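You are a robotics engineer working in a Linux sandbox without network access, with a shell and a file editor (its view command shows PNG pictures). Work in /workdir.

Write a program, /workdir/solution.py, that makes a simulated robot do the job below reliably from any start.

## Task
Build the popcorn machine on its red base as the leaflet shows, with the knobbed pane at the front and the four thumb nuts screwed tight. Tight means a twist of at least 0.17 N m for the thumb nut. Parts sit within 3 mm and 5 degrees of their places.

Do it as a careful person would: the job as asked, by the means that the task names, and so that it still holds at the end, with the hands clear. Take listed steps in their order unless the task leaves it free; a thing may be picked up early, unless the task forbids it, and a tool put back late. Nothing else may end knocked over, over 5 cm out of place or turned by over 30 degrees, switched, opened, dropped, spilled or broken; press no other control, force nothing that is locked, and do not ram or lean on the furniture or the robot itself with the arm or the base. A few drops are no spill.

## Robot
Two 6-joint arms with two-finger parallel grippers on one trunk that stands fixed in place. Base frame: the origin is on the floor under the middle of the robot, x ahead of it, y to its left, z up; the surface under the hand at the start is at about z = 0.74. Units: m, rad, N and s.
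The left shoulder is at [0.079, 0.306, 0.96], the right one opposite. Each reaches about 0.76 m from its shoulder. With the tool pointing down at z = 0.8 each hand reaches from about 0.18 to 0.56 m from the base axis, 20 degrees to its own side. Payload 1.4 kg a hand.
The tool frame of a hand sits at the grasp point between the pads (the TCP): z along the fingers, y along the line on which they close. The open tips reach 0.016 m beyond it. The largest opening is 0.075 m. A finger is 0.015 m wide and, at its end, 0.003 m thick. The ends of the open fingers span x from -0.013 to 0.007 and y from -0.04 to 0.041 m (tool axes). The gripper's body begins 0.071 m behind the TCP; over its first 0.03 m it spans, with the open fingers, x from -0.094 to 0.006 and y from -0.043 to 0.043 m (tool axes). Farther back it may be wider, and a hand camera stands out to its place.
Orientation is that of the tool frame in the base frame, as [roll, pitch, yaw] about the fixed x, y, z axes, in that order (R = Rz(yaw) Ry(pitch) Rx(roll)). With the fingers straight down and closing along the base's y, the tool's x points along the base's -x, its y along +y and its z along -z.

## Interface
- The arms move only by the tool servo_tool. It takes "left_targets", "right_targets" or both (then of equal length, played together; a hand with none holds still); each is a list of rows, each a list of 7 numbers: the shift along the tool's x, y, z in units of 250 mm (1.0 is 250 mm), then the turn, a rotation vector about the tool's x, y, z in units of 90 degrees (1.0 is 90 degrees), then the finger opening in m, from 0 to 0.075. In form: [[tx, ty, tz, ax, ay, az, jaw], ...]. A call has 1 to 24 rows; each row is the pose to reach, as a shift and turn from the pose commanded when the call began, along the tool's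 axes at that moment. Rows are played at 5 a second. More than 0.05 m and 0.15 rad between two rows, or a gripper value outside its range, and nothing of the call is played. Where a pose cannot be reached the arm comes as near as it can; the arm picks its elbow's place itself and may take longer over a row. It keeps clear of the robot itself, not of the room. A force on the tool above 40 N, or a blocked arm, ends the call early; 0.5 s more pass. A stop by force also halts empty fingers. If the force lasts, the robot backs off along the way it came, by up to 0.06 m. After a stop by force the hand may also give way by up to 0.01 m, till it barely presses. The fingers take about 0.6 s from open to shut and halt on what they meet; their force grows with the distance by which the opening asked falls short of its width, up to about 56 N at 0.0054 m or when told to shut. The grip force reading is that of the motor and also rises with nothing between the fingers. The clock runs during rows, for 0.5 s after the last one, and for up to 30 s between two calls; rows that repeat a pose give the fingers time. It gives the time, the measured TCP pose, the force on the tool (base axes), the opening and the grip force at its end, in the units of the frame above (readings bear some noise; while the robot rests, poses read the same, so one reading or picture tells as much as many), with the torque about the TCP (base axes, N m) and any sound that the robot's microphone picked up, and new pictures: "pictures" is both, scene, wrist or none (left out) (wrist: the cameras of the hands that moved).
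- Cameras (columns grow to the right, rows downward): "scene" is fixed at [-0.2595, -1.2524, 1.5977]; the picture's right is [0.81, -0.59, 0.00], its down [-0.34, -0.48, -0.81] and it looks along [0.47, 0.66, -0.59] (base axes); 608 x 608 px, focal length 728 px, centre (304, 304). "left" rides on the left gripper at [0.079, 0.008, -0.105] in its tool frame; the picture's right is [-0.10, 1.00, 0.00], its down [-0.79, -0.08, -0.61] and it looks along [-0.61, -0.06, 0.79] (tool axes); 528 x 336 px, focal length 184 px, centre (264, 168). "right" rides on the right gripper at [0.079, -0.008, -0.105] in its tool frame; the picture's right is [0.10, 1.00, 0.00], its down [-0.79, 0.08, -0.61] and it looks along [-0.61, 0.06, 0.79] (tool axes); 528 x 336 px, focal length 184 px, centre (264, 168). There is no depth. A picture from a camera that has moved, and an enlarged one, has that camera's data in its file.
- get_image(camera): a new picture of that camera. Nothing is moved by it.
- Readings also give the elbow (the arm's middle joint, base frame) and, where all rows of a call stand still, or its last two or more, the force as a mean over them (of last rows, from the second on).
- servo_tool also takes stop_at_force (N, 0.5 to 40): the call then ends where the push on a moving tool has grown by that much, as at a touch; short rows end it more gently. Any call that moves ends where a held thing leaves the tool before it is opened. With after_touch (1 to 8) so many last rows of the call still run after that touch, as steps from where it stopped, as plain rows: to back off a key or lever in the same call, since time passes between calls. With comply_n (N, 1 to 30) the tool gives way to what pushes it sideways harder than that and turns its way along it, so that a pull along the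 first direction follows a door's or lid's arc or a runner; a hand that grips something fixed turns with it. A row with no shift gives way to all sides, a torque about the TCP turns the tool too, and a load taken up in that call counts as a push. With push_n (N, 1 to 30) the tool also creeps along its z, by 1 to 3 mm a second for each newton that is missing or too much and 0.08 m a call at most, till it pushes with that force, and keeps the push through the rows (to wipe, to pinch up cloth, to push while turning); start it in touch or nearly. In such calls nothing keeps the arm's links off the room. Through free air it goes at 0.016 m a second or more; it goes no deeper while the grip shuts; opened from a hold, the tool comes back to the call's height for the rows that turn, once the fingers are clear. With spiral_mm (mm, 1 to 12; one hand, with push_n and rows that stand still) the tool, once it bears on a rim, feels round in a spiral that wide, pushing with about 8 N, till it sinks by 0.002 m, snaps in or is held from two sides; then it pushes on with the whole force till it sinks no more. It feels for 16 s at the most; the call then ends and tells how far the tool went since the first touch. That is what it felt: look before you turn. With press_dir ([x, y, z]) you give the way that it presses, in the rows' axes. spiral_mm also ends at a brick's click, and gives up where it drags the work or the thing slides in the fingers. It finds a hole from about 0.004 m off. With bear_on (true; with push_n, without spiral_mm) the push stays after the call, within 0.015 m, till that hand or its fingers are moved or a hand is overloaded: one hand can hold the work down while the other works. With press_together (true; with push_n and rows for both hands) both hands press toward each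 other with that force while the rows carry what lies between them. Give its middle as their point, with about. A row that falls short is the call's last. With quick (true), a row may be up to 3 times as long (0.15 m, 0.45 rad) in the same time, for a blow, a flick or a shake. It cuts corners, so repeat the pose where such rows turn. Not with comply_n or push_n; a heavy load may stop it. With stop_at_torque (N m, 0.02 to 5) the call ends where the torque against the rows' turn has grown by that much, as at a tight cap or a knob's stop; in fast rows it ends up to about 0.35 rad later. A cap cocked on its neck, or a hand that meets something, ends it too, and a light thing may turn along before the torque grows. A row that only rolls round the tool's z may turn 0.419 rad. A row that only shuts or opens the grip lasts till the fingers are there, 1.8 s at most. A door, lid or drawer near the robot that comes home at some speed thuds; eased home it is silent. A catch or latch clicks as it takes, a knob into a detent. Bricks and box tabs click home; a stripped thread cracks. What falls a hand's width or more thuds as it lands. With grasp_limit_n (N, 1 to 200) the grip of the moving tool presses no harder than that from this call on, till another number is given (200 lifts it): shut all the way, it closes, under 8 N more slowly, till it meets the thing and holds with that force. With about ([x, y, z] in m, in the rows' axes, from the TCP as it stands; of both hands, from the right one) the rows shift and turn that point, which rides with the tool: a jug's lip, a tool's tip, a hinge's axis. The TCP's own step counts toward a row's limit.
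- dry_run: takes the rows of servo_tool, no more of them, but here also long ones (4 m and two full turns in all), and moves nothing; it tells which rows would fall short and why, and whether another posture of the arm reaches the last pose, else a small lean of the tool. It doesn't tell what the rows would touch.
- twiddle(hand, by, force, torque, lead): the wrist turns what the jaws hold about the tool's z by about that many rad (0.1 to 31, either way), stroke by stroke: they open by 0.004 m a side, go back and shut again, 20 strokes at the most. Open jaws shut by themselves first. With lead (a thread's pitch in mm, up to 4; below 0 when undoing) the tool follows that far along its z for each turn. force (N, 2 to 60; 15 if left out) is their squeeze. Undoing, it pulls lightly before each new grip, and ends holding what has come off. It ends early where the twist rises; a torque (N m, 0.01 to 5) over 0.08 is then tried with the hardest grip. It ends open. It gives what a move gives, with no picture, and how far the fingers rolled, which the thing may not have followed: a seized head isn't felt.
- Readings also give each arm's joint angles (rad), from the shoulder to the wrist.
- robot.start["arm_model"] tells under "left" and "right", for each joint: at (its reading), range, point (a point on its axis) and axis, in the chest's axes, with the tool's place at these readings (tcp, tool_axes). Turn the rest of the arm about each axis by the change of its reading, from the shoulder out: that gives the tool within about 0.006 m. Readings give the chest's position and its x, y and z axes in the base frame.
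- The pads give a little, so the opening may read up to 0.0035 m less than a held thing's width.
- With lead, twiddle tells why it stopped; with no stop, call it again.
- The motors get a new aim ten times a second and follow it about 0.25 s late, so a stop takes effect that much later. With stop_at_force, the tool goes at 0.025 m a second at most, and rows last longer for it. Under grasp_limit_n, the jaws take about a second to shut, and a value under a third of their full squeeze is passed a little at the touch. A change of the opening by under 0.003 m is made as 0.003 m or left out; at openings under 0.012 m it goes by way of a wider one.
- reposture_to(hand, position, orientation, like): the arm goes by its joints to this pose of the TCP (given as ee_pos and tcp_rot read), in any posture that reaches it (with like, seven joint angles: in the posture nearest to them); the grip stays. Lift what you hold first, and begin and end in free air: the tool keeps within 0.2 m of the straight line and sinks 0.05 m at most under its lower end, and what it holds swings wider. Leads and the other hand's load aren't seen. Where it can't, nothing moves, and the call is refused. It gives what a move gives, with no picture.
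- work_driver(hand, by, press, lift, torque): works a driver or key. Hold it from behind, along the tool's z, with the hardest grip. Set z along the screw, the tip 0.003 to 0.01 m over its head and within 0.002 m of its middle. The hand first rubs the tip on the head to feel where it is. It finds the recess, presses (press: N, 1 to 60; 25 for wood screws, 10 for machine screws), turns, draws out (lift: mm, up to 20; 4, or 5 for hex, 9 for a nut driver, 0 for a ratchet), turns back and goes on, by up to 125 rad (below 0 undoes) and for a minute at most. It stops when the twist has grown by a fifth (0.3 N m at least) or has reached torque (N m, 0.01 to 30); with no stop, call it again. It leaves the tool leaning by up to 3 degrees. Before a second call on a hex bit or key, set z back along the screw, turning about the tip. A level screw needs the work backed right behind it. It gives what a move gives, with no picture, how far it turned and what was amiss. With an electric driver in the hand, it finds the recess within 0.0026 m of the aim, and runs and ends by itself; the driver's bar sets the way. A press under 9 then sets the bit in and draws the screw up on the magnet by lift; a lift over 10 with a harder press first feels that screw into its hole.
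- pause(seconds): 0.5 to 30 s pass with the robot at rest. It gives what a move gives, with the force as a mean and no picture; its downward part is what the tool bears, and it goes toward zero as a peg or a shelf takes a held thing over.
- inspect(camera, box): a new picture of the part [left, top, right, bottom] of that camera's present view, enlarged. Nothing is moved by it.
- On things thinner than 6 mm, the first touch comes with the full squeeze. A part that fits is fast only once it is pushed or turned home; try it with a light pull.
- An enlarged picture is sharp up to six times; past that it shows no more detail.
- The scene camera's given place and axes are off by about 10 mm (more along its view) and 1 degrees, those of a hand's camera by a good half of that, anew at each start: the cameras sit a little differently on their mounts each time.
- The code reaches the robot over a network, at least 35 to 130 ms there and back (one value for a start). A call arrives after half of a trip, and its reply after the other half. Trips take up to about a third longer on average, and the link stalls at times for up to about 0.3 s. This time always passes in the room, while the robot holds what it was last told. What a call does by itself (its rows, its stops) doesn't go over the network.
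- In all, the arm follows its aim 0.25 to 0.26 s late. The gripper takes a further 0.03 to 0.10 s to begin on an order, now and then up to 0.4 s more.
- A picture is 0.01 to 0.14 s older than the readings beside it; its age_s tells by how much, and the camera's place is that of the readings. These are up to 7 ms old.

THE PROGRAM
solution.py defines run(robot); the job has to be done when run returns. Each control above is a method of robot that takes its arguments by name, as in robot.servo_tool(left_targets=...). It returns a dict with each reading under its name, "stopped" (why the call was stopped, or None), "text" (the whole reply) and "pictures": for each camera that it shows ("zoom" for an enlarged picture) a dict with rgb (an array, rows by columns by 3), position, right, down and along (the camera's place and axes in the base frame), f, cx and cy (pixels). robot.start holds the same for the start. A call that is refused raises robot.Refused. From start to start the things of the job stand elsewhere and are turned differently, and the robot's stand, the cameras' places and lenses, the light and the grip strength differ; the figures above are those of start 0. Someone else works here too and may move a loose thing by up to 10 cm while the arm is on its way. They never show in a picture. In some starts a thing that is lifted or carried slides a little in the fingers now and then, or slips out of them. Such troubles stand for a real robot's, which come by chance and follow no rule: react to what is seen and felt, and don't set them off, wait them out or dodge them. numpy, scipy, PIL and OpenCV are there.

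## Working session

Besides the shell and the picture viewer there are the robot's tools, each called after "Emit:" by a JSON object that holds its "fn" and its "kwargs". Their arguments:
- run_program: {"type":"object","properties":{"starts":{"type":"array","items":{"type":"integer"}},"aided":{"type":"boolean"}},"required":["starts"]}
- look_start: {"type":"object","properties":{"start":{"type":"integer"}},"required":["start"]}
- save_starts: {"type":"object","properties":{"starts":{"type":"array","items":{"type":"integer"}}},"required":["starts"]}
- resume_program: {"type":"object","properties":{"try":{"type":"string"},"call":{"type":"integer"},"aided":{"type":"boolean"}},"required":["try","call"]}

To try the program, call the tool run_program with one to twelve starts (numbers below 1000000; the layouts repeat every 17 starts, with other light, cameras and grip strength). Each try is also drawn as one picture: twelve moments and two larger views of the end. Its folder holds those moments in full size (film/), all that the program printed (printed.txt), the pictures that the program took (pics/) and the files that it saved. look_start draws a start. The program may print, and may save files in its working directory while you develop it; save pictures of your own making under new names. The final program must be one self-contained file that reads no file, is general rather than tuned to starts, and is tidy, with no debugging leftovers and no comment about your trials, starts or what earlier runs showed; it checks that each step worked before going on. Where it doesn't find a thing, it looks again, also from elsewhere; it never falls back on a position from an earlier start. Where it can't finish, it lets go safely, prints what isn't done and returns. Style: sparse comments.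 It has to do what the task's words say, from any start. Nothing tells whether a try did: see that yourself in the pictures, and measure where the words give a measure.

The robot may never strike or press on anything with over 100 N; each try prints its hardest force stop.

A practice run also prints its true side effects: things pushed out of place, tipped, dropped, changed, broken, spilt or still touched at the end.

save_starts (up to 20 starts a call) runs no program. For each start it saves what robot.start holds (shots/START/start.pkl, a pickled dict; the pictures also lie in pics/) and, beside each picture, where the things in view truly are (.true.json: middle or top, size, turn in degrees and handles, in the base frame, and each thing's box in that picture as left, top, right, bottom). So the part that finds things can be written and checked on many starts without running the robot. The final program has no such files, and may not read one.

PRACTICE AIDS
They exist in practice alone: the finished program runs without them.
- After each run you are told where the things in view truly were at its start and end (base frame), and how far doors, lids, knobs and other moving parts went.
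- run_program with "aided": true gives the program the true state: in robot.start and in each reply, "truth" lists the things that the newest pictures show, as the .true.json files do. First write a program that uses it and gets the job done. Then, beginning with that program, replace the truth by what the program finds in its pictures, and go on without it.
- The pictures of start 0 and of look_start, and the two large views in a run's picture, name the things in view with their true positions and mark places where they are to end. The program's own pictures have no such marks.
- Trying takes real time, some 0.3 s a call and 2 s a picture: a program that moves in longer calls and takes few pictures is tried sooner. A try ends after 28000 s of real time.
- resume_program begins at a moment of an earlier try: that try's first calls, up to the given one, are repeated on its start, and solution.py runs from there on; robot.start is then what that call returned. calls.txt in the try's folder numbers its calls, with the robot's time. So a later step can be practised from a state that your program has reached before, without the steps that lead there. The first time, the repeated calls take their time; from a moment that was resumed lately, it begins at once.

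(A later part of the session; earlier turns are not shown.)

```bash
cd /workdir; cat src/78_assembly.py src/74_handling.py
```

```text
# ---------------------------------------------------------------- fitting the parts

SLACK = spread_of(0.15, 1.5)
PLACED = spread_of(3, 30)
WOBBLE = {'post': spread_of(0.3, 11), 'roof': spread_of((1.2, 1.2, 0.4), (3, 3, 10)), 'stud': spread_of((2, 2, 1), 3)}


def circling(count, turns):
    angles = np.arange(count) * 2 * PI * turns / count
    return np.c_[np.cos(angles), np.sin(angles), 0 * angles] * np.minimum(1, np.arange(count)[::-1, None] / 3)


class Fitting(Moving):
    """Fits the part in the right hand; poses and forces are in the base's frame, points in the part's."""

    def where(self):
        return inv(self.base.pose()) @ self.right.held.pose()

    def tool_for(self, T):
        return self.base.pose() @ T @ inv(self.right.held.local)

    def bear(self, poses, force=0 * Z, at=0 * Z):
        if not self.right.steer(self.tool_for(poses), force @ self.base.pose()[:3, :3].T, apply(self.right.held.local, at)):
            raise Trouble('the right arm was stopped')

    def lean(self, point):
        """How far the mates stand from their goals near this point."""
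        shifts, weights = [0 * Z], [1]
        for mate in [mate for mate in self.mates if mate.name == self.mates[-1].name]:
            near = apply(inv(mate.goal), point).clip(mate.shape.hull.min(0), mate.shape.hull.max(0))
            shifts.append(apply(mate.local, near) - apply(mate.goal, near))
            weights.append((norm(apply(mate.goal, near) - point) + 0.01) ** -4)
        return np.average(shifts, 0, weights) * (1, 1, 0)

    def sight(self, thing, at=0 * Z):
        """Measure the base, a part and its mates with both cameras; the left camera's own error is worked out with them."""
        bodies, focus = [self.base, thing, *self.mates], apply(thing.pose(), at)
        level = upright((*self.base.pose()[:2, 3], self.table + BASE_TOP), yaw_of(self.base.pose()))
        priors, spreads = zip((level, STEADY), in_hand(thing) if self.right.held is thing else (thing.pose(), PLACED),
                              *((level @ mate.local, WOBBLE[mate.name]) for mate in self.mates))
        total = np.linalg.inv(block_diag(*spreads, 2 * STEADY))
        pulls, maps, shown = np.zeros(len(total)), np.eye(len(total)).reshape(len(bodies) + 1, 6, -1), set()
        for k in range(2, len(bodies)):
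            maps[k, :, :6] = lever(priors[k][:3, 3] - level[:3, 3])
        watched = bodies[any(mate.name == 'roof' for mate in self.mates):]
        for arm in (self.right, self.left):
            pictures = [arm.close_up(np.concatenate([body.points(0.008) for body in watched])), arm.close_up(around(focus, 0.025))]
            for k in (0, *range(2, len(bodies)), 1):
                body, prior = bodies[k], priors[k]
                if body not in watched or self.blind(arm, body):
                    continue
                depends = maps[k] + lever(prior[:3, 3] - focus) @ maps[-1] * (arm is self.left)
                gain = np.linalg.solve(total, depends.T).T
                expected, spread = nudge(prior, gain @ pulls), spreads[k] / (6 if body in shown else 2) + gain @ depends.T
                found = self.match(self.views(body.shape, pictures, body), expected, spread,
                                   slips(thing) if body is self.right.held and body not in shown else ())
                if found and (body is thing or abs(found[0] - expected)[2, 3] < 0.008):
                    T, _, information, pull = found
                    damped = depends.T @ np.linalg.inv(2 * np.eye(6) + information @ SLACK)
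                    total += damped @ information @ depends
                    pulls += damped @ (pull + information @ diff(T, prior))
                    shown.add(body)
        if shown <= {thing} or thing not in shown:
            raise Lost(self.base if shown <= {thing} else thing)
        steps = maps @ np.linalg.solve(total, pulls)
        log('   sight', *(diff(nudge(prior, step), body.pose()) * 1000 for body, prior, step in zip(bodies[:2], priors, steps)), steps[-1] * 1000)
        for body, prior, step in zip(bodies, priors, steps):
            body.put(nudge(prior, step), body.carrier)
        log('   leans', [self.lean(apply(mate.goal, mate.shape.hull[:, 2].max() * Z))[:2] * 1000 for mate in self.mates])

    def hover(self, wanted, at=0 * Z, tolerance=0.002):
        """Bring the held part to a pose, by sight; gives that pose as shifted with the mates."""
        thing = self.right.held
        target = pose(self.lean(apply(wanted, at))) @ wanted
        for _ in range(4):
            self.right.reach(self.tool_for(target), 0.004, 0.008)
            self.sight(thing, at)
            if not thing.shape.period:
                respin = spun(yaw_of(inv(self.where()) @ wanted))
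                thing.local, thing.grip = thing.local @ respin, inv(respin) @ thing.grip
            target = pose(self.lean(apply(wanted, at))) @ wanted
            miss = diff(self.where() @ pose(at), target @ pose(at))
            log('hover', miss * 1000)
            miss = norm(miss * (1, 1, 0.5, 0.05, 0.05, 0.05))
            if miss < tolerance:
                break
        if miss > 2 * tolerance:
            raise Trouble('the %s could not be held over its place' % thing.name)
        return target

    def approach(self, rim, depth):
        """Hold the part over its seat, with the left camera watching its foot."""
        arm, thing = self.right, self.right.held
        self.rest(self.left)
        height = next((h for h in (0.055, 0.04) if thing.kind.passable and np.isfinite(self.awkwardness(up(h) @ rim))), 0.025)
        self.travel(arm, arm.joints(self.tool_for(up(height) @ rim))[0])
        watched = apply(self.base.pose() @ up(0.003) @ rim, thing.foot())
        tools = self.tool_for(up(np.array([0, -depth / 2, -depth])) @ rim)
        self.view(self.left, thing, watched, 0.2, unit(watched.mean(0) - (arm.pose() @ arm.mount)[:3, 3]),
                  arm.joints(np.r_[tools, tools[2:] @ up(-0.035)])[0])
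        if thing.kind.passable:
            self.sight(thing)
        self.check_hold(arm)
        self.hover(up(0.015) @ rim, tolerance=0.005)

    def awkwardness(self, T):
        tools = self.tool_for(T)[None, None]
        return (self.effort(self.right, tools) + self.crowding(self.right, tools, self.right.gap, [self.right.held]))[0]

    def tuck(self, rim, attempt):
        """Start a square foot in its socket: lean it, dip the low corner in, slide that home and straighten up."""
        side = self.right.held.grip[:3, 1]
        corners = [0.01 * (i * np.cross(side, Z) + j * side) for i, j in CORNERS]
        leanings = [rim @ about(corner, np.cross(Z, unit(corner)) * 0.14) for corner in corners]
        (usable,) = cheapest(np.array([self.awkwardness(T) for T in leanings]) + 0.3 * (CORNERS[:, 0] < 0), 3)
        if not len(usable):
            raise Trouble('there is no room to lean the post')
        corner, leaning = corners[usable[attempt % len(usable)]], leanings[usable[attempt % len(usable)]]
        toward = rim[:3, :3] @ unit(corner)
        short = pose(-0.004 * toward) @ leaning
        self.hover(up(0.003) @ short, corner)
        self.bear(between(up(0.003) @ short, up(-0.002) @ short, 6), np.linspace(0, -1.5, 6)[:, None] * Z, corner)
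        log('  landed', (apply(self.where(), corner) - apply(rim, corner)) * 1000, toward, self.right.force())
        self.bear(between(up(-0.002) @ short, up(-0.003) @ leaning, 8), np.linspace(0.2, 1.5, 8)[:, None] * toward - 1.5 * Z, corner)
        log('  slid', (apply(self.where(), corner) - apply(rim, corner)) * 1000)
        twist = spun(0.025 * circling(16, 4)[:, 0])
        self.bear(between(up(-0.003) @ leaning, up(-0.006) @ rim, 16) @ twist, np.linspace(1.2, 0.3, 16)[:, None] * toward - 2 * Z, corner)
        log('  straight', diff(self.where(), rim) * 1000)
        return norm(diff(self.where(), rim)[:2]) < 0.004

    def catch(self, T, corner, way, bias=0 * Z):
        """Lower a corner into its groove; if it lands beside it, push it across till it drops in."""
        spot, along, stray = apply(T, corner), np.cross(way, Z), 0.0
        self.bear(between(self.where(), up(-0.004) @ T, 6), np.linspace(0, 1, 6)[:, None] * bias, corner)
        if (apply(self.where(), corner) - spot) @ way > 0.003:
            way = -way
        for push in np.arange(0, 3.1, 0.3):
            moved = apply(self.where(), corner) - spot
            log('  catch', round(push, 1), round(moved @ way * 1000, 1), moved * 1000, self.right.force())
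            if moved[2] < -0.0035 or moved @ way > 0.008:
                return abs(moved @ way) < 0.008
            stray = np.clip(stray + 0.6 * moved @ along, -0.003, 0.003)
            aim = (moved @ way + 0.001) * way - stray * along + (min(moved[2], 0.001) - 0.003) * Z
            self.bear([pose(aim) @ T] * 2, bias + push * way - 1.2 * Z, corner)
        return False

    def lodge(self, T, corner, along, across):
        """Press a pane's end against its post and work it from side to side; True if it has gone home in the groove."""
        sway = circling(18, 2)[:, 1:2] * across
        self.bear(pose(0.0035 * sway + 0.002 * along) @ between(self.where(), T, 18), 0.5 * along + 0.4 * sway, corner)
        moved = apply(self.where(), corner) - apply(T, corner)
        log('  lodged', round(moved @ along * 1000, 1), round(moved @ across * 1000, 1), round(moved[2] * 1000, 1))
        return moved @ along > -0.0005 and abs(moved @ across) < 0.006

    def slot(self, rim, attempt):
        """Start a plate in its grooves: first the end under the hand, with the other lifted clear of its stud, then that."""
        plate, way = self.right.held, (-1) ** attempt
        half = plate.shape.hull[:, 0].max()
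        rigid, side = plate.name == 'sign', np.sign(plate.grip[0, 3] - 0.02 * plate.grip[0, 2])
        end, tilt = min(itertools.product((1, -1), (0.12,) if rigid else (0.2, 0.16)),
                        key=lambda lean: self.awkwardness(rim @ about(lean[0] * half * X, lean[0] * lean[1] * Y)) - 0.4 * lean[0] * side - 9 * lean[1])
        first, along, across, inset = end * half * X, end * rim[:3, 0], way * rim[:3, 1], 0.002 if rigid else 0.0008
        short, dip = MM * np.array((5, (5, 3, 2.5, 4)[attempt]) if rigid else ((1.5, 4.5, 0.8, 6.5)[attempt], 8))
        start = pose(0.003 * Z - inset * across - short * along) @ rim @ about(first, tilt * end * Y)
        log('  slot', end, tilt, way)
        if not self.catch(up(-0.003) @ self.hover(start, first), first, across):
            return False
        raised = about(first, 0.0015 / half * end * Y)
        dipped = rim @ about(-first, dip / (2 * half) * end * Y) @ about(first, inset / (2 * half) * way * end * Z) @ raised
        if not rigid and not self.lodge(dipped, first, along, across):
            return False
        over = self.hover(pose((0.0017 if rigid else 0.0007) * along) @ dipped, -first, 0.003 if rigid else 0.002)
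        log('  second', (apply(self.where(), -first) - apply(over, -first)) * 1000, (apply(self.where(), first) - apply(rim, first)) * 1000, along, across)
        return self.catch(over @ inv(raised), -first, across, 0.8 * rigid * along)

    def above(self, T):
        """How far the highest corner of the held part still is above where it would be at T."""
        hull = self.right.held.shape.hull
        return (apply(self.where(), hull) - apply(T, hull))[:, 2].max()

    def settle(self, T, deep):
        """Land the held part at T and circle ever wider, bearing lightly, till all of it has dropped this deep."""
        self.bear(between(self.where(), up(-deep - 0.0015) @ T, 5))
        for radius in (3, 4, 5, 6, 7):
            log('  settle', radius, round(-self.above(T) * 1000, 1), diff(self.where(), T) * 1000, self.right.force())
            if self.above(T) < -deep:
                break
            T = pose((self.where() - T)[:3, 3] * (0.3, 0.3, 0)) @ T
            rounds = radius * MM * circling(16, 1.75) + (min(self.above(T), 0) - 0.0003 * radius) * Z
            self.bear(pose(rounds) @ T @ spun(0.015 * circling(16, 4)[:, 0]), -2 * Z)
        return self.above(T) < -deep

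    def sink(self, goal, sway):
        """Lower the held part to its goal by stages, circling where it sticks; True once it is there."""
        stalls = 0
        for _ in range(16):
            strength, low = min(0.3 + 0.35 * stalls, 1), max(self.above(goal) - (0.015 if stalls else 0.03), 0)
            heights = np.r_[np.linspace(self.where()[2, 3] - goal[2, 3], low, 6)[1:], [low] * 8 * bool(stalls or not low)]
            rounds = circling(len(heights), len(heights) / 6)
            self.bear(up(heights) @ goal @ spun(0.02 * strength * rounds[:, 0]), rounds * sway * strength - (2 + 2 * strength) * Z)
            log('  sunk', stalls, diff(self.where(), goal) * 1000)
            if stalls > (self.right.held.name == 'pan') and self.where()[2, 3] - goal[2, 3] < (0.0038 if self.mates else 0.002):
                foot = self.right.held.foot()
                return norm((apply(self.where(), foot) - apply(goal, foot))[:, :2], axis=1).max() < 0.008
            stalls = stalls + 1 if not low or self.above(goal) > low + 0.006 else 0
            if stalls == 4:
                break
        return False


# ---------------------------------------------------------------- looking, picking up and putting down

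STEADY = spread_of(3, 4)
NUDGED = spread_of((6, 6, 2), (6, 6, 80))
GRIPPED = spread_of((4, 0.8, 4), (12, 80, 12))
LIFT, BACK = 0.04, 0.055


def up(height):
    return pose(np.asarray(height)[..., None] * Z)


def spun(angle):
    return upright((0, 0, 0), angle)


def turned(T, period):
    """All poses that are as good as T for a shape with this symmetry."""
    return T @ spun(np.arange(0, 2 * PI - 1e-6, period or PI / 12))


def around(point, size):
    return point + grid(*[(-size, size)] * 3).T


def in_hand(thing):
    """Where a held thing is expected, centred and square between the pads, and how far it may be from there."""
    hand, pinch = thing.carrier.pose(), thing.local @ thing.grip
    T = hand @ pose(-pinch[1, 3] * Y) @ about(pinch[:3, 3], np.cross(pinch[:3, 1], Y)) @ thing.local
    carry = lever(T[:3, 3] - hand[:3, 3]) @ np.kron(np.eye(2), hand[:3, :3])
    return T, carry @ GRIPPED @ carry.T + spread_of(0, (0, 0, 150 * (thing.name == 'stirrer')))


def slips(thing):
    """Poses to which a held thing may have slid or swung between the pads."""
    hand = thing.carrier.pose()
    return [up(-drop) @ about(hand[:3, 3], swing * hand[:3, 1]) @ in_hand(thing)[0]
            for swing in (0, 0.2, -0.2, 0.45, -0.45) for drop in (0.008, 0.016, 0.024, 0.034) if drop < thing.shape.hull[:, 2].max() / 2]


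def edge_on(thing, eyes):
    """How much too flat an angle these eyes have on a plate, to make it out."""
    ways = unit(apply(inv(thing.pose()), eyes) - thing.shape.hull.mean(0))
    return (0.55 - abs(ways[..., 1])).clip(0) * bool(thing.kind and thing.kind.passable)


def cheapest(costs, count):
    return np.unravel_index(np.argsort(costs, None)[:min(count, np.isfinite(costs).sum())], costs.shape)


def taking(T, grips):
    at = T @ grips
    return np.stack([at @ up(-BACK), at @ up(-BACK / 2), at, up(LIFT) @ at], -3)


def giving(T, grips, depth):
    at = T @ grips
    return np.stack([up(depth + 0.02) @ at, up(depth / 2) @ at, at, at @ up(-0.035)], -3)


class Handling(Scene):
    """Looks at single parts, picks them up and lets them go."""

    def match(self, views, prior, spread, others=(), least=0.38):
        """The best fit near the prior, or else near other poses; None if the pictures do not show the thing."""
        best, bar = None, -1
        starts = [prior, prior, *nudge(prior, self.random.multivariate_normal(np.zeros(6), spread, 3)), *others]
        for k, T in enumerate(starts):
            found = fit(views, T, spread, 50) if k else fit(views, T, spread / 4, 20)
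            worth = merit(found, prior if k < 5 else T, spread) - 0.04 * (k > 0) - 0.04 * (k >= 5)
            if worth > bar and found[1] > least and colour_match(views[0], found[0]) > 0.1:
                best, bar = found, worth
            if k and best and best[1] > 0.62:
                break
        seen(views, (best or found)[0], prior, best[1] if best else 0)
        return best

    def blind(self, arm, thing):
        return edge_on(thing, (arm.pose() @ arm.mount)[:3, 3]) > 0.33

    def look(self, arm, thing, spread=NUDGED):
        """Move the thing's estimate to where the arm's camera shows it; False if it does not."""
        if self.blind(arm, thing):
            return False
        pictures, prior, others = [arm.close_up(thing.points(0.015))], thing.pose(), ()
        if isinstance(thing.carrier, Arm):
            prior, spread = in_hand(thing)
            spread, others = spread + (arm is not thing.carrier) * 2 * STEADY, slips(thing)
        racked = thing.kind.passable and thing.carrier is None
        found = self.match(self.views(thing.shape, pictures, thing), prior, spread, others, 0.3 if racked else 0.38)
        if found:
            thing.put(found[0], thing.carrier)
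        return bool(found)

    def view(self, arm, thing, points, distance=0.24, across=0 * Z, ahead=()):
        """Take the camera to where it looks down on points of a thing, across a given line and out of the other arm's way."""
        draw, target, screens = self.random.uniform, points.mean(0), self.screens(arm, thing)
        pitch, far = draw(-0.4, 1.0, 3000), draw(0.95, 2.0, 3000) ** 2
        T = viewpoints(arm, target, far * distance, bearing(arm, target) + draw(-1.2, 1.2, 3000), pitch, draw(-0.8, 0.8, 3000))
        q, eyes = arm.joints(T)[0], (T @ arm.mount)[:, :3, 3]
        costs = 0.5 * (self.effort(arm, T[:, None]) + pitch) + 0.2 * norm(q - arm.q, axis=1) + 1.5 * far
        costs += 2 * (unit(eyes - target) @ across) ** 2 + 6 * edge_on(thing, eyes + thing.points().mean(0) - target)
        (ranked,), best = cheapest(costs, 3000), []
        while len(ranked) and len(best) < 60:
            some, ranked = ranked[:100], ranked[100:]
            balls = arm.balls(q[some], arm.jaw)
            room = np.min([self.apart(arm, *balls, theirs) for theirs in (self.other(arm).q, *ahead)], 0)
            best += list(some[(self.clearance(arm, q[some], arm.jaw) > 0.035) & (room > 0.055)])
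        if not best:
            raise Trouble('no view for the %s arm' % arm.name)
        hidden = np.array([1 - unhidden(points, eye, screens).mean() for eye in eyes[best]])
        k = np.argmin(costs[best] + 3 * hidden + draw(0, self.doubt, len(best)))
        log('view', arm.name, *(round(float(v[k]), 2) for v in (far[best] * distance, pitch[best], hidden, edge_on(thing, eyes[best]))))
        self.travel(arm, q[best[k]])

    def effort(self, arm, tools):
        """How awkward each run of tool poses is; infinite if out of reach."""
        q, room = arm.joints(tools)
        room = room.min(-1)
        return np.where(room > 0.03, 0.05 / room.clip(0.01) + 0.08 * (q[..., 4:] ** 2).sum(-1).mean(-1), np.inf)

    def crowding(self, arm, tools, jaw, skip=(), extra=()):
        """A cost for each run of tool poses that passes close to things; infinite if the hand would touch."""
        q, least = arm.joints(tools)[0], np.zeros(0)
        if len(q):
            least = self.clearance(arm, q.reshape(-1, 6), jaw, skip, partner=False, extra=extra).reshape(q.shape[:-1]).min(-1)
        return np.where(least > 0.0002, 0.002 / (least.clip(0) + 0.003), np.inf)

    def grasp(self, arm, thing, grip):
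        """Close the hand on a thing, with the tool at this pose in the thing's frame."""
        kind = thing.kind
        arm.jaw = kind.opening
        near = inv(grip) @ up(0.018) @ grip if thing is self.base else up(-0.018)
        stages = (up(-BACK), NUDGED), (near, STEADY + NUDGED / 16)
        if kind.passable:
            self.view(arm, thing, thing.points()[::6], 0.2)
            if not self.look(arm, thing, NUDGED + spread_of(0, 15)):
                raise Lost(thing)
        self.travel(arm, arm.joints(thing.pose() @ grip @ up(-BACK))[0])
        for standoff, spread in stages:
            arm.reach(thing.pose() @ grip @ standoff, 0.004)
            if kind.passable:
                continue
            before = thing.pose()
            if not self.look(arm, thing, spread):
                arm.line(before @ grip @ up(-BACK))
                raise Lost(thing)
            if norm(diff(thing.pose() @ grip, before @ grip)[:3]) > 0.003:
                arm.reach(thing.pose() @ grip @ standoff, 0.004)
        arm.reach(thing.pose() @ grip, 0.0025, 0.006)
        arm.grip(0, 6, grasp_limit_n=kind.squeeze)
        log('gap', thing.name, round(arm.gap * 1000, 1))
        if not kind.least < arm.gap < kind.width + 0.004:
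            arm.grip(kind.opening)
            arm.line(arm.pose() @ up(-BACK))
            raise Lost(thing)
        thing.put(thing.pose(), arm)
        thing.grip, arm.held = grip, thing
        thing.put(in_hand(thing)[0], arm)

    def check_hold(self, arm):
        """See how the thing lies in the hand; True if it has shifted there."""
        thing, before = arm.held, arm.held.pose()
        self.look(arm, thing)
        return norm(diff(thing.pose(), before)[:3]) > 0.005

    def pick(self, arm, thing, grip, lift=LIFT):
        """Grasp a thing and lift it; where it sticks fast, it is let go again."""
        self.rest(self.other(arm))
        if arm.held is thing:
            return
        carrier = thing.carrier
        self.grasp(arm, thing, grip)
        thing.home = thing.pose()
        for _ in range(3):
            try:
                arm.reach(up(lift) @ thing.home @ inv(thing.local), 0.005)
            except Trouble:
                if not arm.held or (thing.pose() - thing.home)[2, 3] > 0.025:
                    raise
                arm.line(thing.home @ inv(thing.local), 0.004)
                self.let_go(arm, carrier)
                raise Lost(thing)
            if not self.check_hold(arm):
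                break

    def let_go(self, arm, carrier=None, slack=0.01, back=0.035):
        thing = arm.held
        if thing.carrier is arm:
            thing.put(thing.pose(), carrier)
        arm.held, arm.sag = None, 0 * arm.sag
        arm.send([arm.q] * 4, arm.gap + slack)
        arm.line(arm.pose() @ up(-back))

    def set_down(self, arm, T):
        thing = arm.held
        self.travel(arm, arm.joints(up(LIFT) @ T @ inv(thing.local))[0])
        self.check_hold(arm)
        arm.reach(up(0.01) @ T @ inv(thing.local), 0.003)
        arm.line(up(-0.002) @ T @ inv(thing.local), 0.004, force=-1.5 * Z, at=thing.local[:3, 3])
        self.let_go(arm, slack=0.02, back=BACK)
        thing.put(pose((thing.pose() - T)[:3, 3] * (1, 1, 0)) @ T)
```

```bash
cd /workdir; cat src/76_moving.py src/64_kinds.py
```

```text
# ---------------------------------------------------------------- bringing things within reach

TRAIL = 0.19
TUMBLERS = ('nut', 'cup')


def ball_gap(first, second):
    return (cdist(first[0], second[0]) - first[1][:, None] - second[1]).min()


@functools.cache
def hand_gaps(kind):
    """Least distance between the hands, for each pair of a left and a right grip on the same thing."""
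    left, right = hand_balls(kind.opening, 1), hand_balls(kind.opening, -1)
    theirs = apply(kind.grips, right[:, :3]).reshape(-1, 3)
    return np.array([((cdist(mine, theirs) - left[:, 3:]).min(0).reshape(-1, len(right)) - right[:, 3]).min(1)
                     for mine in apply(kind.grips, left[:, :3])])


class Moving(Handling):
    """Chooses grips, passes parts from hand to hand and draws heavy things nearer."""

    drags = 0

    def brushed(self):
        """Loose things that the fingers may push aside to get at a fallen part, once gentler ways have failed."""
        return [nut for nut in self.named('nut') if not nut.fitted and self.doubt > 0.3]

    def take_costs(self, arm, thing, wanted=0.0):
        """For each grip, the cost of taking the thing from where it is."""
        kind = thing.kind
        if isinstance(thing.carrier, Arm):
            apart = norm(diff(kind.grips, inv(thing.local)) * (1, 1, 1, 0.1, 0.1, 0.1), axis=1)
            return np.where((apart == apart.min()) & (arm is thing.carrier), 0, np.inf)
        runs = taking(thing.pose(), kind.grips)
        costs = self.effort(arm, runs) + kind.costs + self.random.uniform(0, self.doubt, len(runs))
        usable = np.isfinite(costs + wanted)
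        costs[usable] += self.crowding(arm, runs[usable, :3], kind.opening, [thing] * (thing is self.base) + self.brushed() * int(thing.lies()))
        return costs

    def give_costs(self, thing, goals, depth, wanted=0.0):
        """For each grip, the cost of fitting the thing with the right hand, and the best of the goals."""
        kind = thing.kind
        runs = giving(self.base.pose() @ goals[:, None], kind.grips, depth)
        rough = self.effort(self.right, runs) + kind.costs
        costs = np.full(rough.shape, np.inf)
        best = cheapest(rough + wanted, 600)
        for k in set(best[0]):
            mine = best[1][best[0] == k]
            ghost, jaw = Thing(thing.name, thing.shape, goals[k], self.base), kind.width + 0.01
            costs[k, mine] = rough[k, mine] + np.maximum(self.crowding(self.right, runs[k, mine, :2], jaw, [thing]),
                                                         self.crowding(self.right, runs[k, mine, 2:], jaw, [thing], [ghost]))
        return costs.min(0), goals[costs.argmin(0)]

    def fetch(self, thing, goals, depth, dislike=0.0):
        """Get the thing into the right hand, held so that it can be fitted; gives the goal to use."""
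        kind, right = thing.kind, self.right
        if thing.lies() and thing.name in TUMBLERS:
            self.turn_over(thing)
            raise Lost(thing)
        for relays in range(3):
            take = self.take_costs(right, thing)
            give, goal = self.give_costs(thing, goals, depth, take + dislike)
            give = give + dislike
            cost, grips, meetings = (take + give).min(), [(take + give).argmin()], []
            log('direct', thing.name, cost.round(2))
            if cost > 1.6 + relays + self.doubt + 9 * (thing.carrier is self.base):
                ideal, ideal_goal = self.give_costs(thing, goals, depth, dislike)
                ideal = ideal + dislike
                plan = self.plan_passes(thing, take, ideal) if kind.passable else self.plan_relay(thing, ideal)
                if not plan and thing.lies() and kind.falls:
                    plan = self.plan_relay(thing, np.where((kind.costs > 1) & (kind.grips[:, 2, 2] < -0.45), 0, np.inf), rest=kind.falls[0])
                if plan and plan[0] < cost + 0.6:
                    if not kind.passable:
                        self.relay(thing, *plan[1:])
                        continue
                    (cost, grips, meetings), goal = plan, ideal_goal
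            if not np.isfinite(cost):
                break
            lift = depth + 0.02 if thing.carrier is self.base else LIFT
            self.pick(self.left if len(meetings) == 1 else right, thing, kind.grips[grips[0]], lift)
            for grip, meeting in zip(grips[1:], meetings):
                self.hand_over(thing, meeting, kind.grips[grip])
            return goal[grips[-1]]
        raise Trouble('the %s could not be brought within reach' % thing.name)

    def plan_passes(self, thing, take_right, give):
        """Cost, grips and meeting poses for getting a thing to the right hand by way of the left."""
        kind, arms = thing.kind, (self.left, self.right)
        x, y, z, yaw, roll = grid((0.33, 0.42), (-0.02, 0.07), (0.23, 0.3), degrees(0, 340, 20), (-PI / 2, 0, PI / 2))
        meetings = pose(np.c_[x, y, self.table + z], turn(2, yaw) @ turn(0, roll)) @ up(-kind.level / 2)
        points = apply(meetings, thing.shape.hull)
        meetings = meetings[np.min([other.distance(points).min(1) for other in self.things if other is not thing], 0) > 0.035]
        left, right = (np.float32(self.effort(arm, taking(meetings[:, None], kind.grips)[..., (0, 2), :, :])) for arm in arms)
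        gaps, take_left, checked = hand_gaps(kind), self.take_costs(self.left, thing), {}
        pairs = np.array([(column[:, None] + right).min(0) for column in left.T]) + kind.costs[:, None]
        pairs = 0.5 * pairs + np.where(gaps > 0.01, (0.006 + 0.02 * self.doubt) / gaps.clip(0.001), np.inf)

        def meet(i, j):
            for m in cheapest(left[:, i] + right[:, j], 25)[0]:
                angles = [arm.joints(run[:3])[0] for arm, run in zip(arms, taking(meetings[m], kind.grips[[i, j]]))]
                balls = [[arm.balls(q, kind.opening) for q in run] for arm, run in zip(arms, angles)]
                if (min(ball_gap(balls[0][a], balls[1][b]) for a, b in ((2, 2), (2, 1), (1, 2), (2, 0), (0, 2))) > 0.01
                        and min(self.clearance(arm, q, kind.opening, [thing], partner=False).min() for arm, q in zip(arms, angles)) > 0.025):
                    return meetings[m]
            pairs[i, j] = np.inf

        for _ in range(60):
            second_hand = (pairs + take_right).min(1) + 0.5
            total = np.minimum(take_left, second_hand)[:, None] + pairs + give
            i, j = np.unravel_index(total.argmin(), total.shape)
            if not np.isfinite(total[i, j]):
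                break
            steps = [(i, (pairs[i] + take_right).argmin())] * int(second_hand[i] < take_left[i]) + [(i, j)]
            checked.update({pair: meet(*pair) for pair in steps if pair not in checked})
            if all(checked[pair] is not None for pair in steps):
                log('pass', total[i, j].round(2), [(round(gaps[p] * 1000), checked[p][:3, 3] * 1000, kind.grips[p[0]][:3, 3] * 1000, kind.grips[p[0]][:3, 2], kind.grips[p[1]][:3, 3] * 1000, kind.grips[p[1]][:3, 2]) for p in steps])
                return total[i, j], [pair[1] for pair in steps[:-1]] + [i, j], [checked[pair] for pair in steps]
        return None

    def hand_over(self, thing, meeting, grip):
        giver = thing.carrier
        taker = self.other(giver)
        self.travel(giver, giver.joints(meeting @ inv(thing.local))[0])
        giver.reach(meeting @ inv(thing.local), 0.005)
        self.grasp(taker, thing, grip)
        self.let_go(giver)
        self.rest(giver)

    def free_places(self, thing, radius, keep_off=()):
        """Places on the table, near the right arm, with room for a thing; and the room to spare."""
        draw = self.random.uniform
        points = np.c_[draw(self.table_edge + radius + 0.01, 0.62, 6000), draw(-0.7, 0.15, 6000), [self.table + 0.01] * 6000]
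        room = np.min([other.distance(points) for other in (*self.things, *keep_off) if other is not thing], 0) - radius
        (free,) = cheapest(np.where(room > 0.014, draw(size=6000), np.inf), 1500)
        return points[free] - 0.01 * Z, room[free]

    def turn_over(self, thing):
        """Pinch a toppled part across its axis, tip it toward upright as far as the hand can, and let it settle."""
        kind, T, draw, plans = thing.kind, thing.pose(), self.random, []
        pinch = apply(T, (kind.level - 0.005) * Z)
        takes = tool(pinch, *grid(degrees(0, 355, 5), np.radians((-28, -20, -10, 0, 10, 20, 35, 40, 44)))) @ up(-0.0115)
        grips = inv(thing.local)[None] if isinstance(thing.carrier, Arm) else inv(T) @ takes[abs(takes[:, :3, 1] @ T[:3, 2]) < 0.1 + 0.2 * self.doubt]
        places, room = self.free_places(thing, 0.02)
        for arm in [thing.carrier] if isinstance(thing.carrier, Arm) else (self.right, self.left):
            runs = taking(T, grips)
            take = np.zeros(1) if arm.held is thing else self.effort(arm, runs)
            usable = np.isfinite(take) & (arm.held is not thing)
            take[usable] += 0.1 * self.crowding(arm, runs[usable, :3], kind.opening, self.brushed())
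            k = draw.choice(np.argsort(take)[:max(np.isfinite(take).sum(), 1)], 20000)
            at = draw.integers(len(places), size=len(k))
            ends = tool(places[at], draw.uniform(-PI, PI, len(k)), draw.choice((-0.66, -0.6, -0.4, 0.6, 0.76, 0.82), len(k)))
            ends = ends @ inv(grips[k])
            ends = up(self.table + 0.004 - apply(ends, thing.shape.hull)[..., 2].min(1)) @ ends
            costs = take[k] + 9 * np.arccos(ends[:, 2, 2]).clip(0.45) + 0.07 / room[at] + self.effort(arm, taking(ends, grips[k])[:, ::2])
            plans += [(costs[j] + 0.1 * self.crowding(arm, taking(ends[j], grips[k[j]])[None], kind.opening, [thing])[0], arm, grips[k[j]], ends[j])
                      for j in cheapest(costs, 150)[0]]
        cost, *plan = min(plans, key=lambda plan: plan[0], default=[np.inf])
        if cost == np.inf:
            raise Lost(thing)
        log('turn over', plan[0].name, round(cost, 2), *np.degrees(np.arccos([T[2, 2], plan[2][2, 2], -(T @ plan[1])[2, 2], -(plan[2] @ plan[1])[2, 2]])).round(), plan[2][:3, 3] * 1000)
        self.relay(thing, *plan)
        thing.dropped = True

    def plan_relay(self, thing, give, keep_off=(), rest=np.eye(4)):
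        """Cost, arm, grip and free place for setting a thing down where the right hand can take it well."""
        kind, draw, plans = thing.kind, self.random.uniform, []
        places, room = self.free_places(thing, norm(apply(rest, thing.shape.hull)[:, :2], axis=1).max(), keep_off)
        spots = upright(places, draw(-PI, PI, len(places))) @ rest
        (seconds,) = cheapest(give + draw(0, 0.15, len(give)), 24)
        onward = (self.effort(self.right, taking(spots[:, None], kind.grips[seconds])[..., 2:, :, :]) + give[seconds]).min(1, initial=np.inf)
        spots, rough = spots[np.isfinite(onward)], (onward + 0.01 / room.clip(0, 0.05))[np.isfinite(onward)]
        for arm in (self.right, self.left):
            take = self.take_costs(arm, thing)
            (firsts,) = cheapest(take + draw(0, 0.15, len(take)), 16)
            runs = taking(spots[:, None], kind.grips[firsts])
            costs = self.effort(arm, runs[..., ::2, :, :]) + take[firsts] + rough[:, None]
            for s, k in zip(*cheapest(costs, 60)):
                plans.append((costs[s, k] + self.crowding(arm, runs[s, k:k + 1], kind.opening, [thing])[0], arm, kind.grips[firsts[k]], spots[s]))
        for cost, arm, grip, spot in sorted(plans, key=lambda plan: plan[0])[:30]:
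            runs, ghost = taking(spot, kind.grips[seconds]), Thing(thing.name, thing.shape, spot)
            if np.isfinite(cost + (self.effort(self.right, runs) + self.crowding(self.right, runs[:, :3], kind.opening, [thing], [ghost, *keep_off])).min()):
                log('relay', thing.name, arm.name, cost.round(2), spot[:3, 3] * 1000, grip[:3, 3] * 1000, grip[:3, 2])
                return cost, arm, grip, spot
        return None

    def relay(self, thing, arm, grip, spot):
        self.pick(arm, thing, grip)
        self.set_down(arm, spot)

    def keep_in_reach(self, thing, goal, depth):
        """Move a part early if the frame, once it stands, would bar the way to it."""
        kind, frame = thing.kind, Thing('frame', Shape().block(184, 154, 0, 150), np.eye(4), self.base)
        runs = taking(thing.pose(), kind.grips)
        if min((self.effort(arm, runs) + self.crowding(arm, runs, kind.opening, [thing], [frame])).min() for arm in (self.left, self.right)) > 0.5:
            ways = [*self.lane()[::2], *(pane.pose()[:2, 3] for pane in self.things if pane.kind and pane.kind.passable)]
            ways = [Thing('way', Shape().drum(160, 0, 160, 11), pose((*at, self.table))) for at in ways]
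            plan = self.plan_relay(thing, self.give_costs(thing, turned(goal, thing.shape.period), depth)[0], [frame, *ways])
            if plan:
                self.relay(thing, *plan[1:])

    def misplacement(self, T):
        """How far a pose of the base is from those at which the right arm can do all the work; under 1 will do."""
        offset = T[..., :2, 3] - shoulder(-1)[:2]
        askew = abs(wrap(yaw_of(T) - np.arctan2(offset[..., 1], offset[..., 0])))
        lane = norm(T[..., None, :2, 3] - self.lane(), axis=-1).min(-1, initial=1)
        return np.max([abs(abs(askew - PI / 2) - PI / 4) / 0.2, 0.75 * (askew < PI / 2), abs(norm(offset, axis=-1) - 0.345) / 0.05,
                       (self.table_edge + 0.115 - T[..., 0, 3]) / 0.045, (0.21 - lane) / 0.04], 0)

    def lane(self):
        """Places that the right arm has to pass to take panes that the left cannot reach."""
        points = np.zeros((0, 2))
        for thing in self.things:
            if thing.kind and thing.kind.passable and thing.carrier is None:
                runs = taking(thing.pose(), thing.kind.grips)
                if self.effort(self.left, runs).min() > 1:
                    wrist = apply(runs[self.effort(self.right, runs).argmin(), 0], -TIP)
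                    points = np.r_[points, np.linspace(shoulder(-1), wrist, 20)[:, :2]]
        return points

    def plan_drag(self, count=4000, steps=24):
        """A grip on the base, and the poses through which it trails behind the hand."""
        base, arm, draw = self.base, self.right, self.random.uniform
        riders = [thing for thing in self.things if thing is base or thing.carrier is base]
        take = self.take_costs(arm, base)
        if not np.isfinite(take).any():
            raise Trouble('the base is out of reach')
        chosen = self.random.choice(cheapest(take, 12)[0], count)
        grips = base.kind.grips[chosen]
        hitch = grips[:, :3, 3] * (1, 1, 0)
        length, swing = draw(0.03, 0.45, count), np.linspace(draw(-1.7, 1.7, count), draw(-1.7, 1.7, count), steps).T
        yaw = yaw_of(base.pose()) + np.c_[0 * length, np.cumsum(np.sin(swing), 1) * length[:, None] / steps / TRAIL]
        way = yaw[:, :-1] + np.arctan2(hitch[:, 1], hitch[:, 0])[:, None] + swing
        walked = np.cumsum(np.dstack([np.cos(way), np.sin(way), 0 * way]), 1) * length[:, None, None] / steps
        hand = apply(base.pose(), hitch)[:, None] + np.concatenate([0 * walked[:, :1], walked], 1)
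        paths = upright(hand, yaw) @ pose(-hitch)[:, None]
        costs = 1.5 * self.misplacement(paths[:, -1]).clip(0.25) + length + 0.2 * (swing ** 2).mean(1) + 0.5 * take[chosen]
        (best,) = cheapest(costs, 150)
        paths, grips, costs = paths[best], grips[best], costs[best]
        costs += 0.5 * self.effort(arm, paths[:, ::3] @ grips[:, None]) + 20 * (self.table_edge + 0.07 - paths[..., 0, 3].min(1)).clip(0)
        loose = [thing for thing in self.things if thing.name in ('nut', 'cup', 'stirrer', 'lid') and thing not in riders]
        gaps = {thing: self.footprint_gap(paths, thing) for thing in self.things if thing not in riders}
        for thing, gap in gaps.items():
            touch = min(0.004, self.footprint_gap(paths[:1, :1], thing)[0] - 0.001)
            costs += 0.25 * (gap < 0.025) if thing in loose else (0.025 - gap).clip(0) * 30 + 3 * (gap < touch)
        (best,) = cheapest(costs, 25)
        runs = paths[best, ::4] @ grips[best, None]
        lead = pose(0.05 * unit((runs[:, -1] - runs[:, -2])[:, :3, 3])) @ runs[:, -1]
        costs = costs[best] + 0.5 * self.crowding(arm, runs, 0.008, riders + loose)
        costs += np.minimum(self.crowding(arm, lead[:, None], 0.008, self.things), 0.6)
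        if not np.isfinite(costs).any():
            raise Trouble('no way was found to draw the base nearer')
        k = best[costs.argmin()]
        log('drag plan', costs.min().round(2), paths[k, -1][:3, 3] * 1000, self.misplacement(paths[k, -1]), [(t.name, (g[k] * 1000).round()) for t, g in gaps.items() if g[k] < 0.03])
        return grips[k], paths[k], [thing for thing in loose if gaps[thing][k] < 0.025]

    def footprint_gap(self, paths, thing):
        """For each path of the base, how near it comes to the thing, seen from above."""
        points = np.unique((thing.points()[::6, :2] / 0.004).round(), axis=0) * 0.004
        local = abs(apply(inv(paths[:, ::2]), np.c_[points, 0 * points[:, 0]])[..., :2]) - (0.098, 0.089)
        return (norm(local.clip(0), axis=-1) + local.max(-1).clip(None, 0)).min((1, 2))

    def drag(self, grip, path):
        """Pinch the wall of a socket, take part of the weight and draw the base along."""
        arm, base, at = self.right, self.base, 0.012 * Z
        self.grasp(arm, base, grip)
        tools = up(0.002) @ path @ inv(path[0]) @ arm.pose()
        along = np.r_[0, np.cumsum(norm(np.diff(tools[:, :3, 3], axis=0), axis=1))]
        pull, done = np.zeros(3), 0
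        for stroke in range(int(along[-1] / 0.015) + 8):
            done += norm(tools[done:done + 12, :2, 3] - arm.pose()[:2, 3], axis=1).argmin()
            twist = diff(arm.pose(), tools[done])[5]
            log('drag', done, pull, (diff(arm.pose(), tools[done]) * 1000), arm.gap)
            if along[-1] - along[done] < 0.004 or abs(twist) > 0.2 or arm.gap < 0.004:
                break
            pull = arm.force(at) * (1, 1, 0)
            pull = pull * min(1, 17 / (norm(pull) + 1e-6)) + Z * min(4 + 3 * stroke, 9)
            ahead = np.searchsorted(along, along[done] + 0.022).clip(0, len(along) - 1)
            if not arm.steer(between(tools[done], tools[ahead], 5), pull, at):
                break
        arm.steer([arm.pose()] * 4, pull * np.linspace(0.75, 0, 4)[:, None], at)
        T = base.pose()
        self.let_go(arm)
        base.put(upright((*T[:2, 3], path[0, 2, 3]), yaw_of(T)))

    def bring_base(self):
        while self.misplacement(self.base.pose()) > 1 + 0.04 * self.drags:
            if self.drags > 15:
                raise Trouble('the base could not be drawn nearer')
            self.drags += 1
            grip, path, in_the_way = self.plan_drag()
            for thing in in_the_way:
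                plan = self.plan_relay(thing, thing.kind.costs, [Thing('way', Shape().block(230, 210, -50, 0), T) for T in path[::4]])
                if plan:
                    self.relay(thing, *plan[1:])
            self.drag(grip, path)
            self.view(self.right, self.base, self.base.points(), 0.26)
            if not self.look(self.right, self.base, 4 * NUDGED):
                raise Lost(self.base)
            log('base', self.base.pose()[:3, 3] * 1000, self.misplacement(self.base.pose()), diff(self.base.pose(), path[-1]) * 1000)


# ---------------------------------------------------------------- the parts and where to grip them

def degrees(first, last, step):
    return np.radians(np.arange(first, last + 1e-6, step))


def astride(top, heading, tilt):
    """Tool poses at the top of a round thing, drawn back as they lean so that the pads stay on it."""
    return tool(top - turn(2, heading) @ X * 0.013 * (tilt[:, None] - 0.2).clip(0), heading, tilt)


def round_grips(z, tilts):
    heading, tilt = grid(degrees(0, 345, 15), tilts)
    return astride(z * MM * Z, heading, tilt), 0.3 * abs(tilt - 0.15)


def flat_grips(points, tilts, headings=(0, PI)):
    index, heading, tilt = grid(range(len(points)), headings, tilts)
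    points = np.array(points, float)[index.astype(int)]
    return tool(points[:, :3] * MM, heading, tilt), points[:, 3] + 0.3 * abs(tilt - 0.1)


def wall_grips(radius, z, angles, tilts, cost=0.0):
    poses, costs = flat_grips([(0, radius, z, cost)], tilts)
    return (upright((0, 0, 0), angles)[:, None] @ poses).reshape(-1, 4, 4), np.tile(costs, len(angles))


def joined(*families):
    return tuple(np.concatenate(column) for column in zip(*families))


def toppled(shape, tilt):
    """The pose of a shape that has tipped by this angle and rests over the origin."""
    hull = shape.hull @ turn(0, tilt).T
    return pose(-np.r_[(hull.min(0) + hull.max(0))[:2] / 2, hull[:, 2].min()], turn(0, tilt))


class Kind:
    """A shape, its level that shows best from above, grips with their costs and the width they close on, and how it may fall."""

    def __init__(self, shape, level, width, grips, floor=0.0, squeeze=200, falls=()):
        self.shape, self.level, self.width, self.floor = shape, level * MM, width * MM, floor * MM
        self.falls = [toppled(shape, np.radians(tilt)) for tilt in falls]
        self.grips, self.costs = grips
        self.opening, self.least = min(self.width + 0.018, OPEN), max(self.width - 0.0065, 0.0008)
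        self.squeeze, self.passable = squeeze, level > 60 and width < 5


def plate_grips(a, z, lower):
    """Grips on the top edge of an upright plate, and on its sides at these heights."""
    top = [(x, 0, z, abs(x) / 250) for x in np.linspace(12 - a / 2, a / 2 - 12, 7)]
    sides = [flat_grips([(x, 0, low, 0.4) for low in lower], degrees(45, 105, 15), [heading])
             for x, heading in ((10 - a / 2, 0), (a / 2 - 10, PI))]
    return joined(flat_grips(top, degrees(-30, 70, 10)), *sides)


def pane_kind(a, knob=False):
    return Kind(pane_shape(a, knob), 129, 3, plate_grips(a, 119, (70, 95, 115)))


def socket_grips():
    walls = [([(i * 94.1, j * 65, -8, 0) for i, j in CORNERS], (-PI / 2, PI / 2)), ([(i * 80, j * 79.1, -8, 0) for i, j in CORNERS], (0, PI))]
    poses, costs = joined(*(flat_grips(points, degrees(14, 34, 10), headings) for points, headings in walls))
    return poses @ pose((-0.0005, 0, -0.016)), costs


def post_grips():
    """Grips across a standing post, and shallow ones for a post that lies on the table."""
    headings = degrees(0, 270, 90)
    shallow, costs = joined(flat_grips([(0, 0, z, 1.5) for z in (60, 80, 100, 120, 140)], degrees(40, 100, 10), headings),
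                            flat_grips([(0, 0, z, 2.5) for z in (15, 35)], degrees(70, 130, 15), headings))
    return joined(flat_grips([(0, 0, z, abs(z - 130) / 500) for z in (70, 100, 130, 150)], degrees(-30, 100, 10), headings),
                  (shallow @ pose(-0.0095 * Z), costs))


TILTS = degrees(-20, 50, 10)
KINDS = {
    'base': Kind(base_shape(), 50, 7.8, socket_grips(), floor=50),
    'pan': Kind(pan_shape(), 20, 3, joined(wall_grips(47.5, 22, np.array([0, PI]), TILTS),
                                           wall_grips(62.5, 22, np.array([1, 3]) * PI / 2, TILTS, 0.2))),
    'heater': Kind(heater_shape(), 22, 51, round_grips(20, TILTS)),
    'pot': Kind(pot_shape(), 48, 4, wall_grips(42.5, 48, degrees(0, 345, 15), TILTS)),
    'stirrer': Kind(stirrer_shape(), 8, 18, round_grips(29, TILTS)),
    'lid': Kind(lid_shape(), 7, 21, round_grips(31, TILTS)),
    'post': Kind(post_shape(), 157, 20, post_grips(), falls=[90]),
    'narrow pane': pane_kind(118),
    'wide pane': pane_kind(148),
    'knobbed pane': pane_kind(148, True),
    'roof': Kind(roof_shape(), 8, 16, flat_grips([(x, -10, 27, abs(x) / 100) for x in (-20, 0, 20)], TILTS)),
    'nut': Kind(nut_shape(), 14, 24.6, round_grips(19.5, TILTS), falls=[90, 180]),
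    'cup': Kind(cup_shape(), 42, 40, round_grips(44, TILTS), squeeze=12, falls=[67, 107]),
    'sign': Kind(sign_shape(), 62, 4, plate_grips(110, 56, [48])),
}
RACKS = (
    ('pane rack', pane_rack(), 0.134, [('sign', (0, 0, 13)), ('knobbed pane', (0, 50, 5)), ('narrow pane', (0, 100, 5)),
                                       ('narrow pane', (0, 150, 5)), ('wide pane', (0, 200, 5))]),
    ('post rack', post_rack(), 0.163, [('post', (0, y, 6)) for y in (-90, -30, 30, 90)]),
)
```

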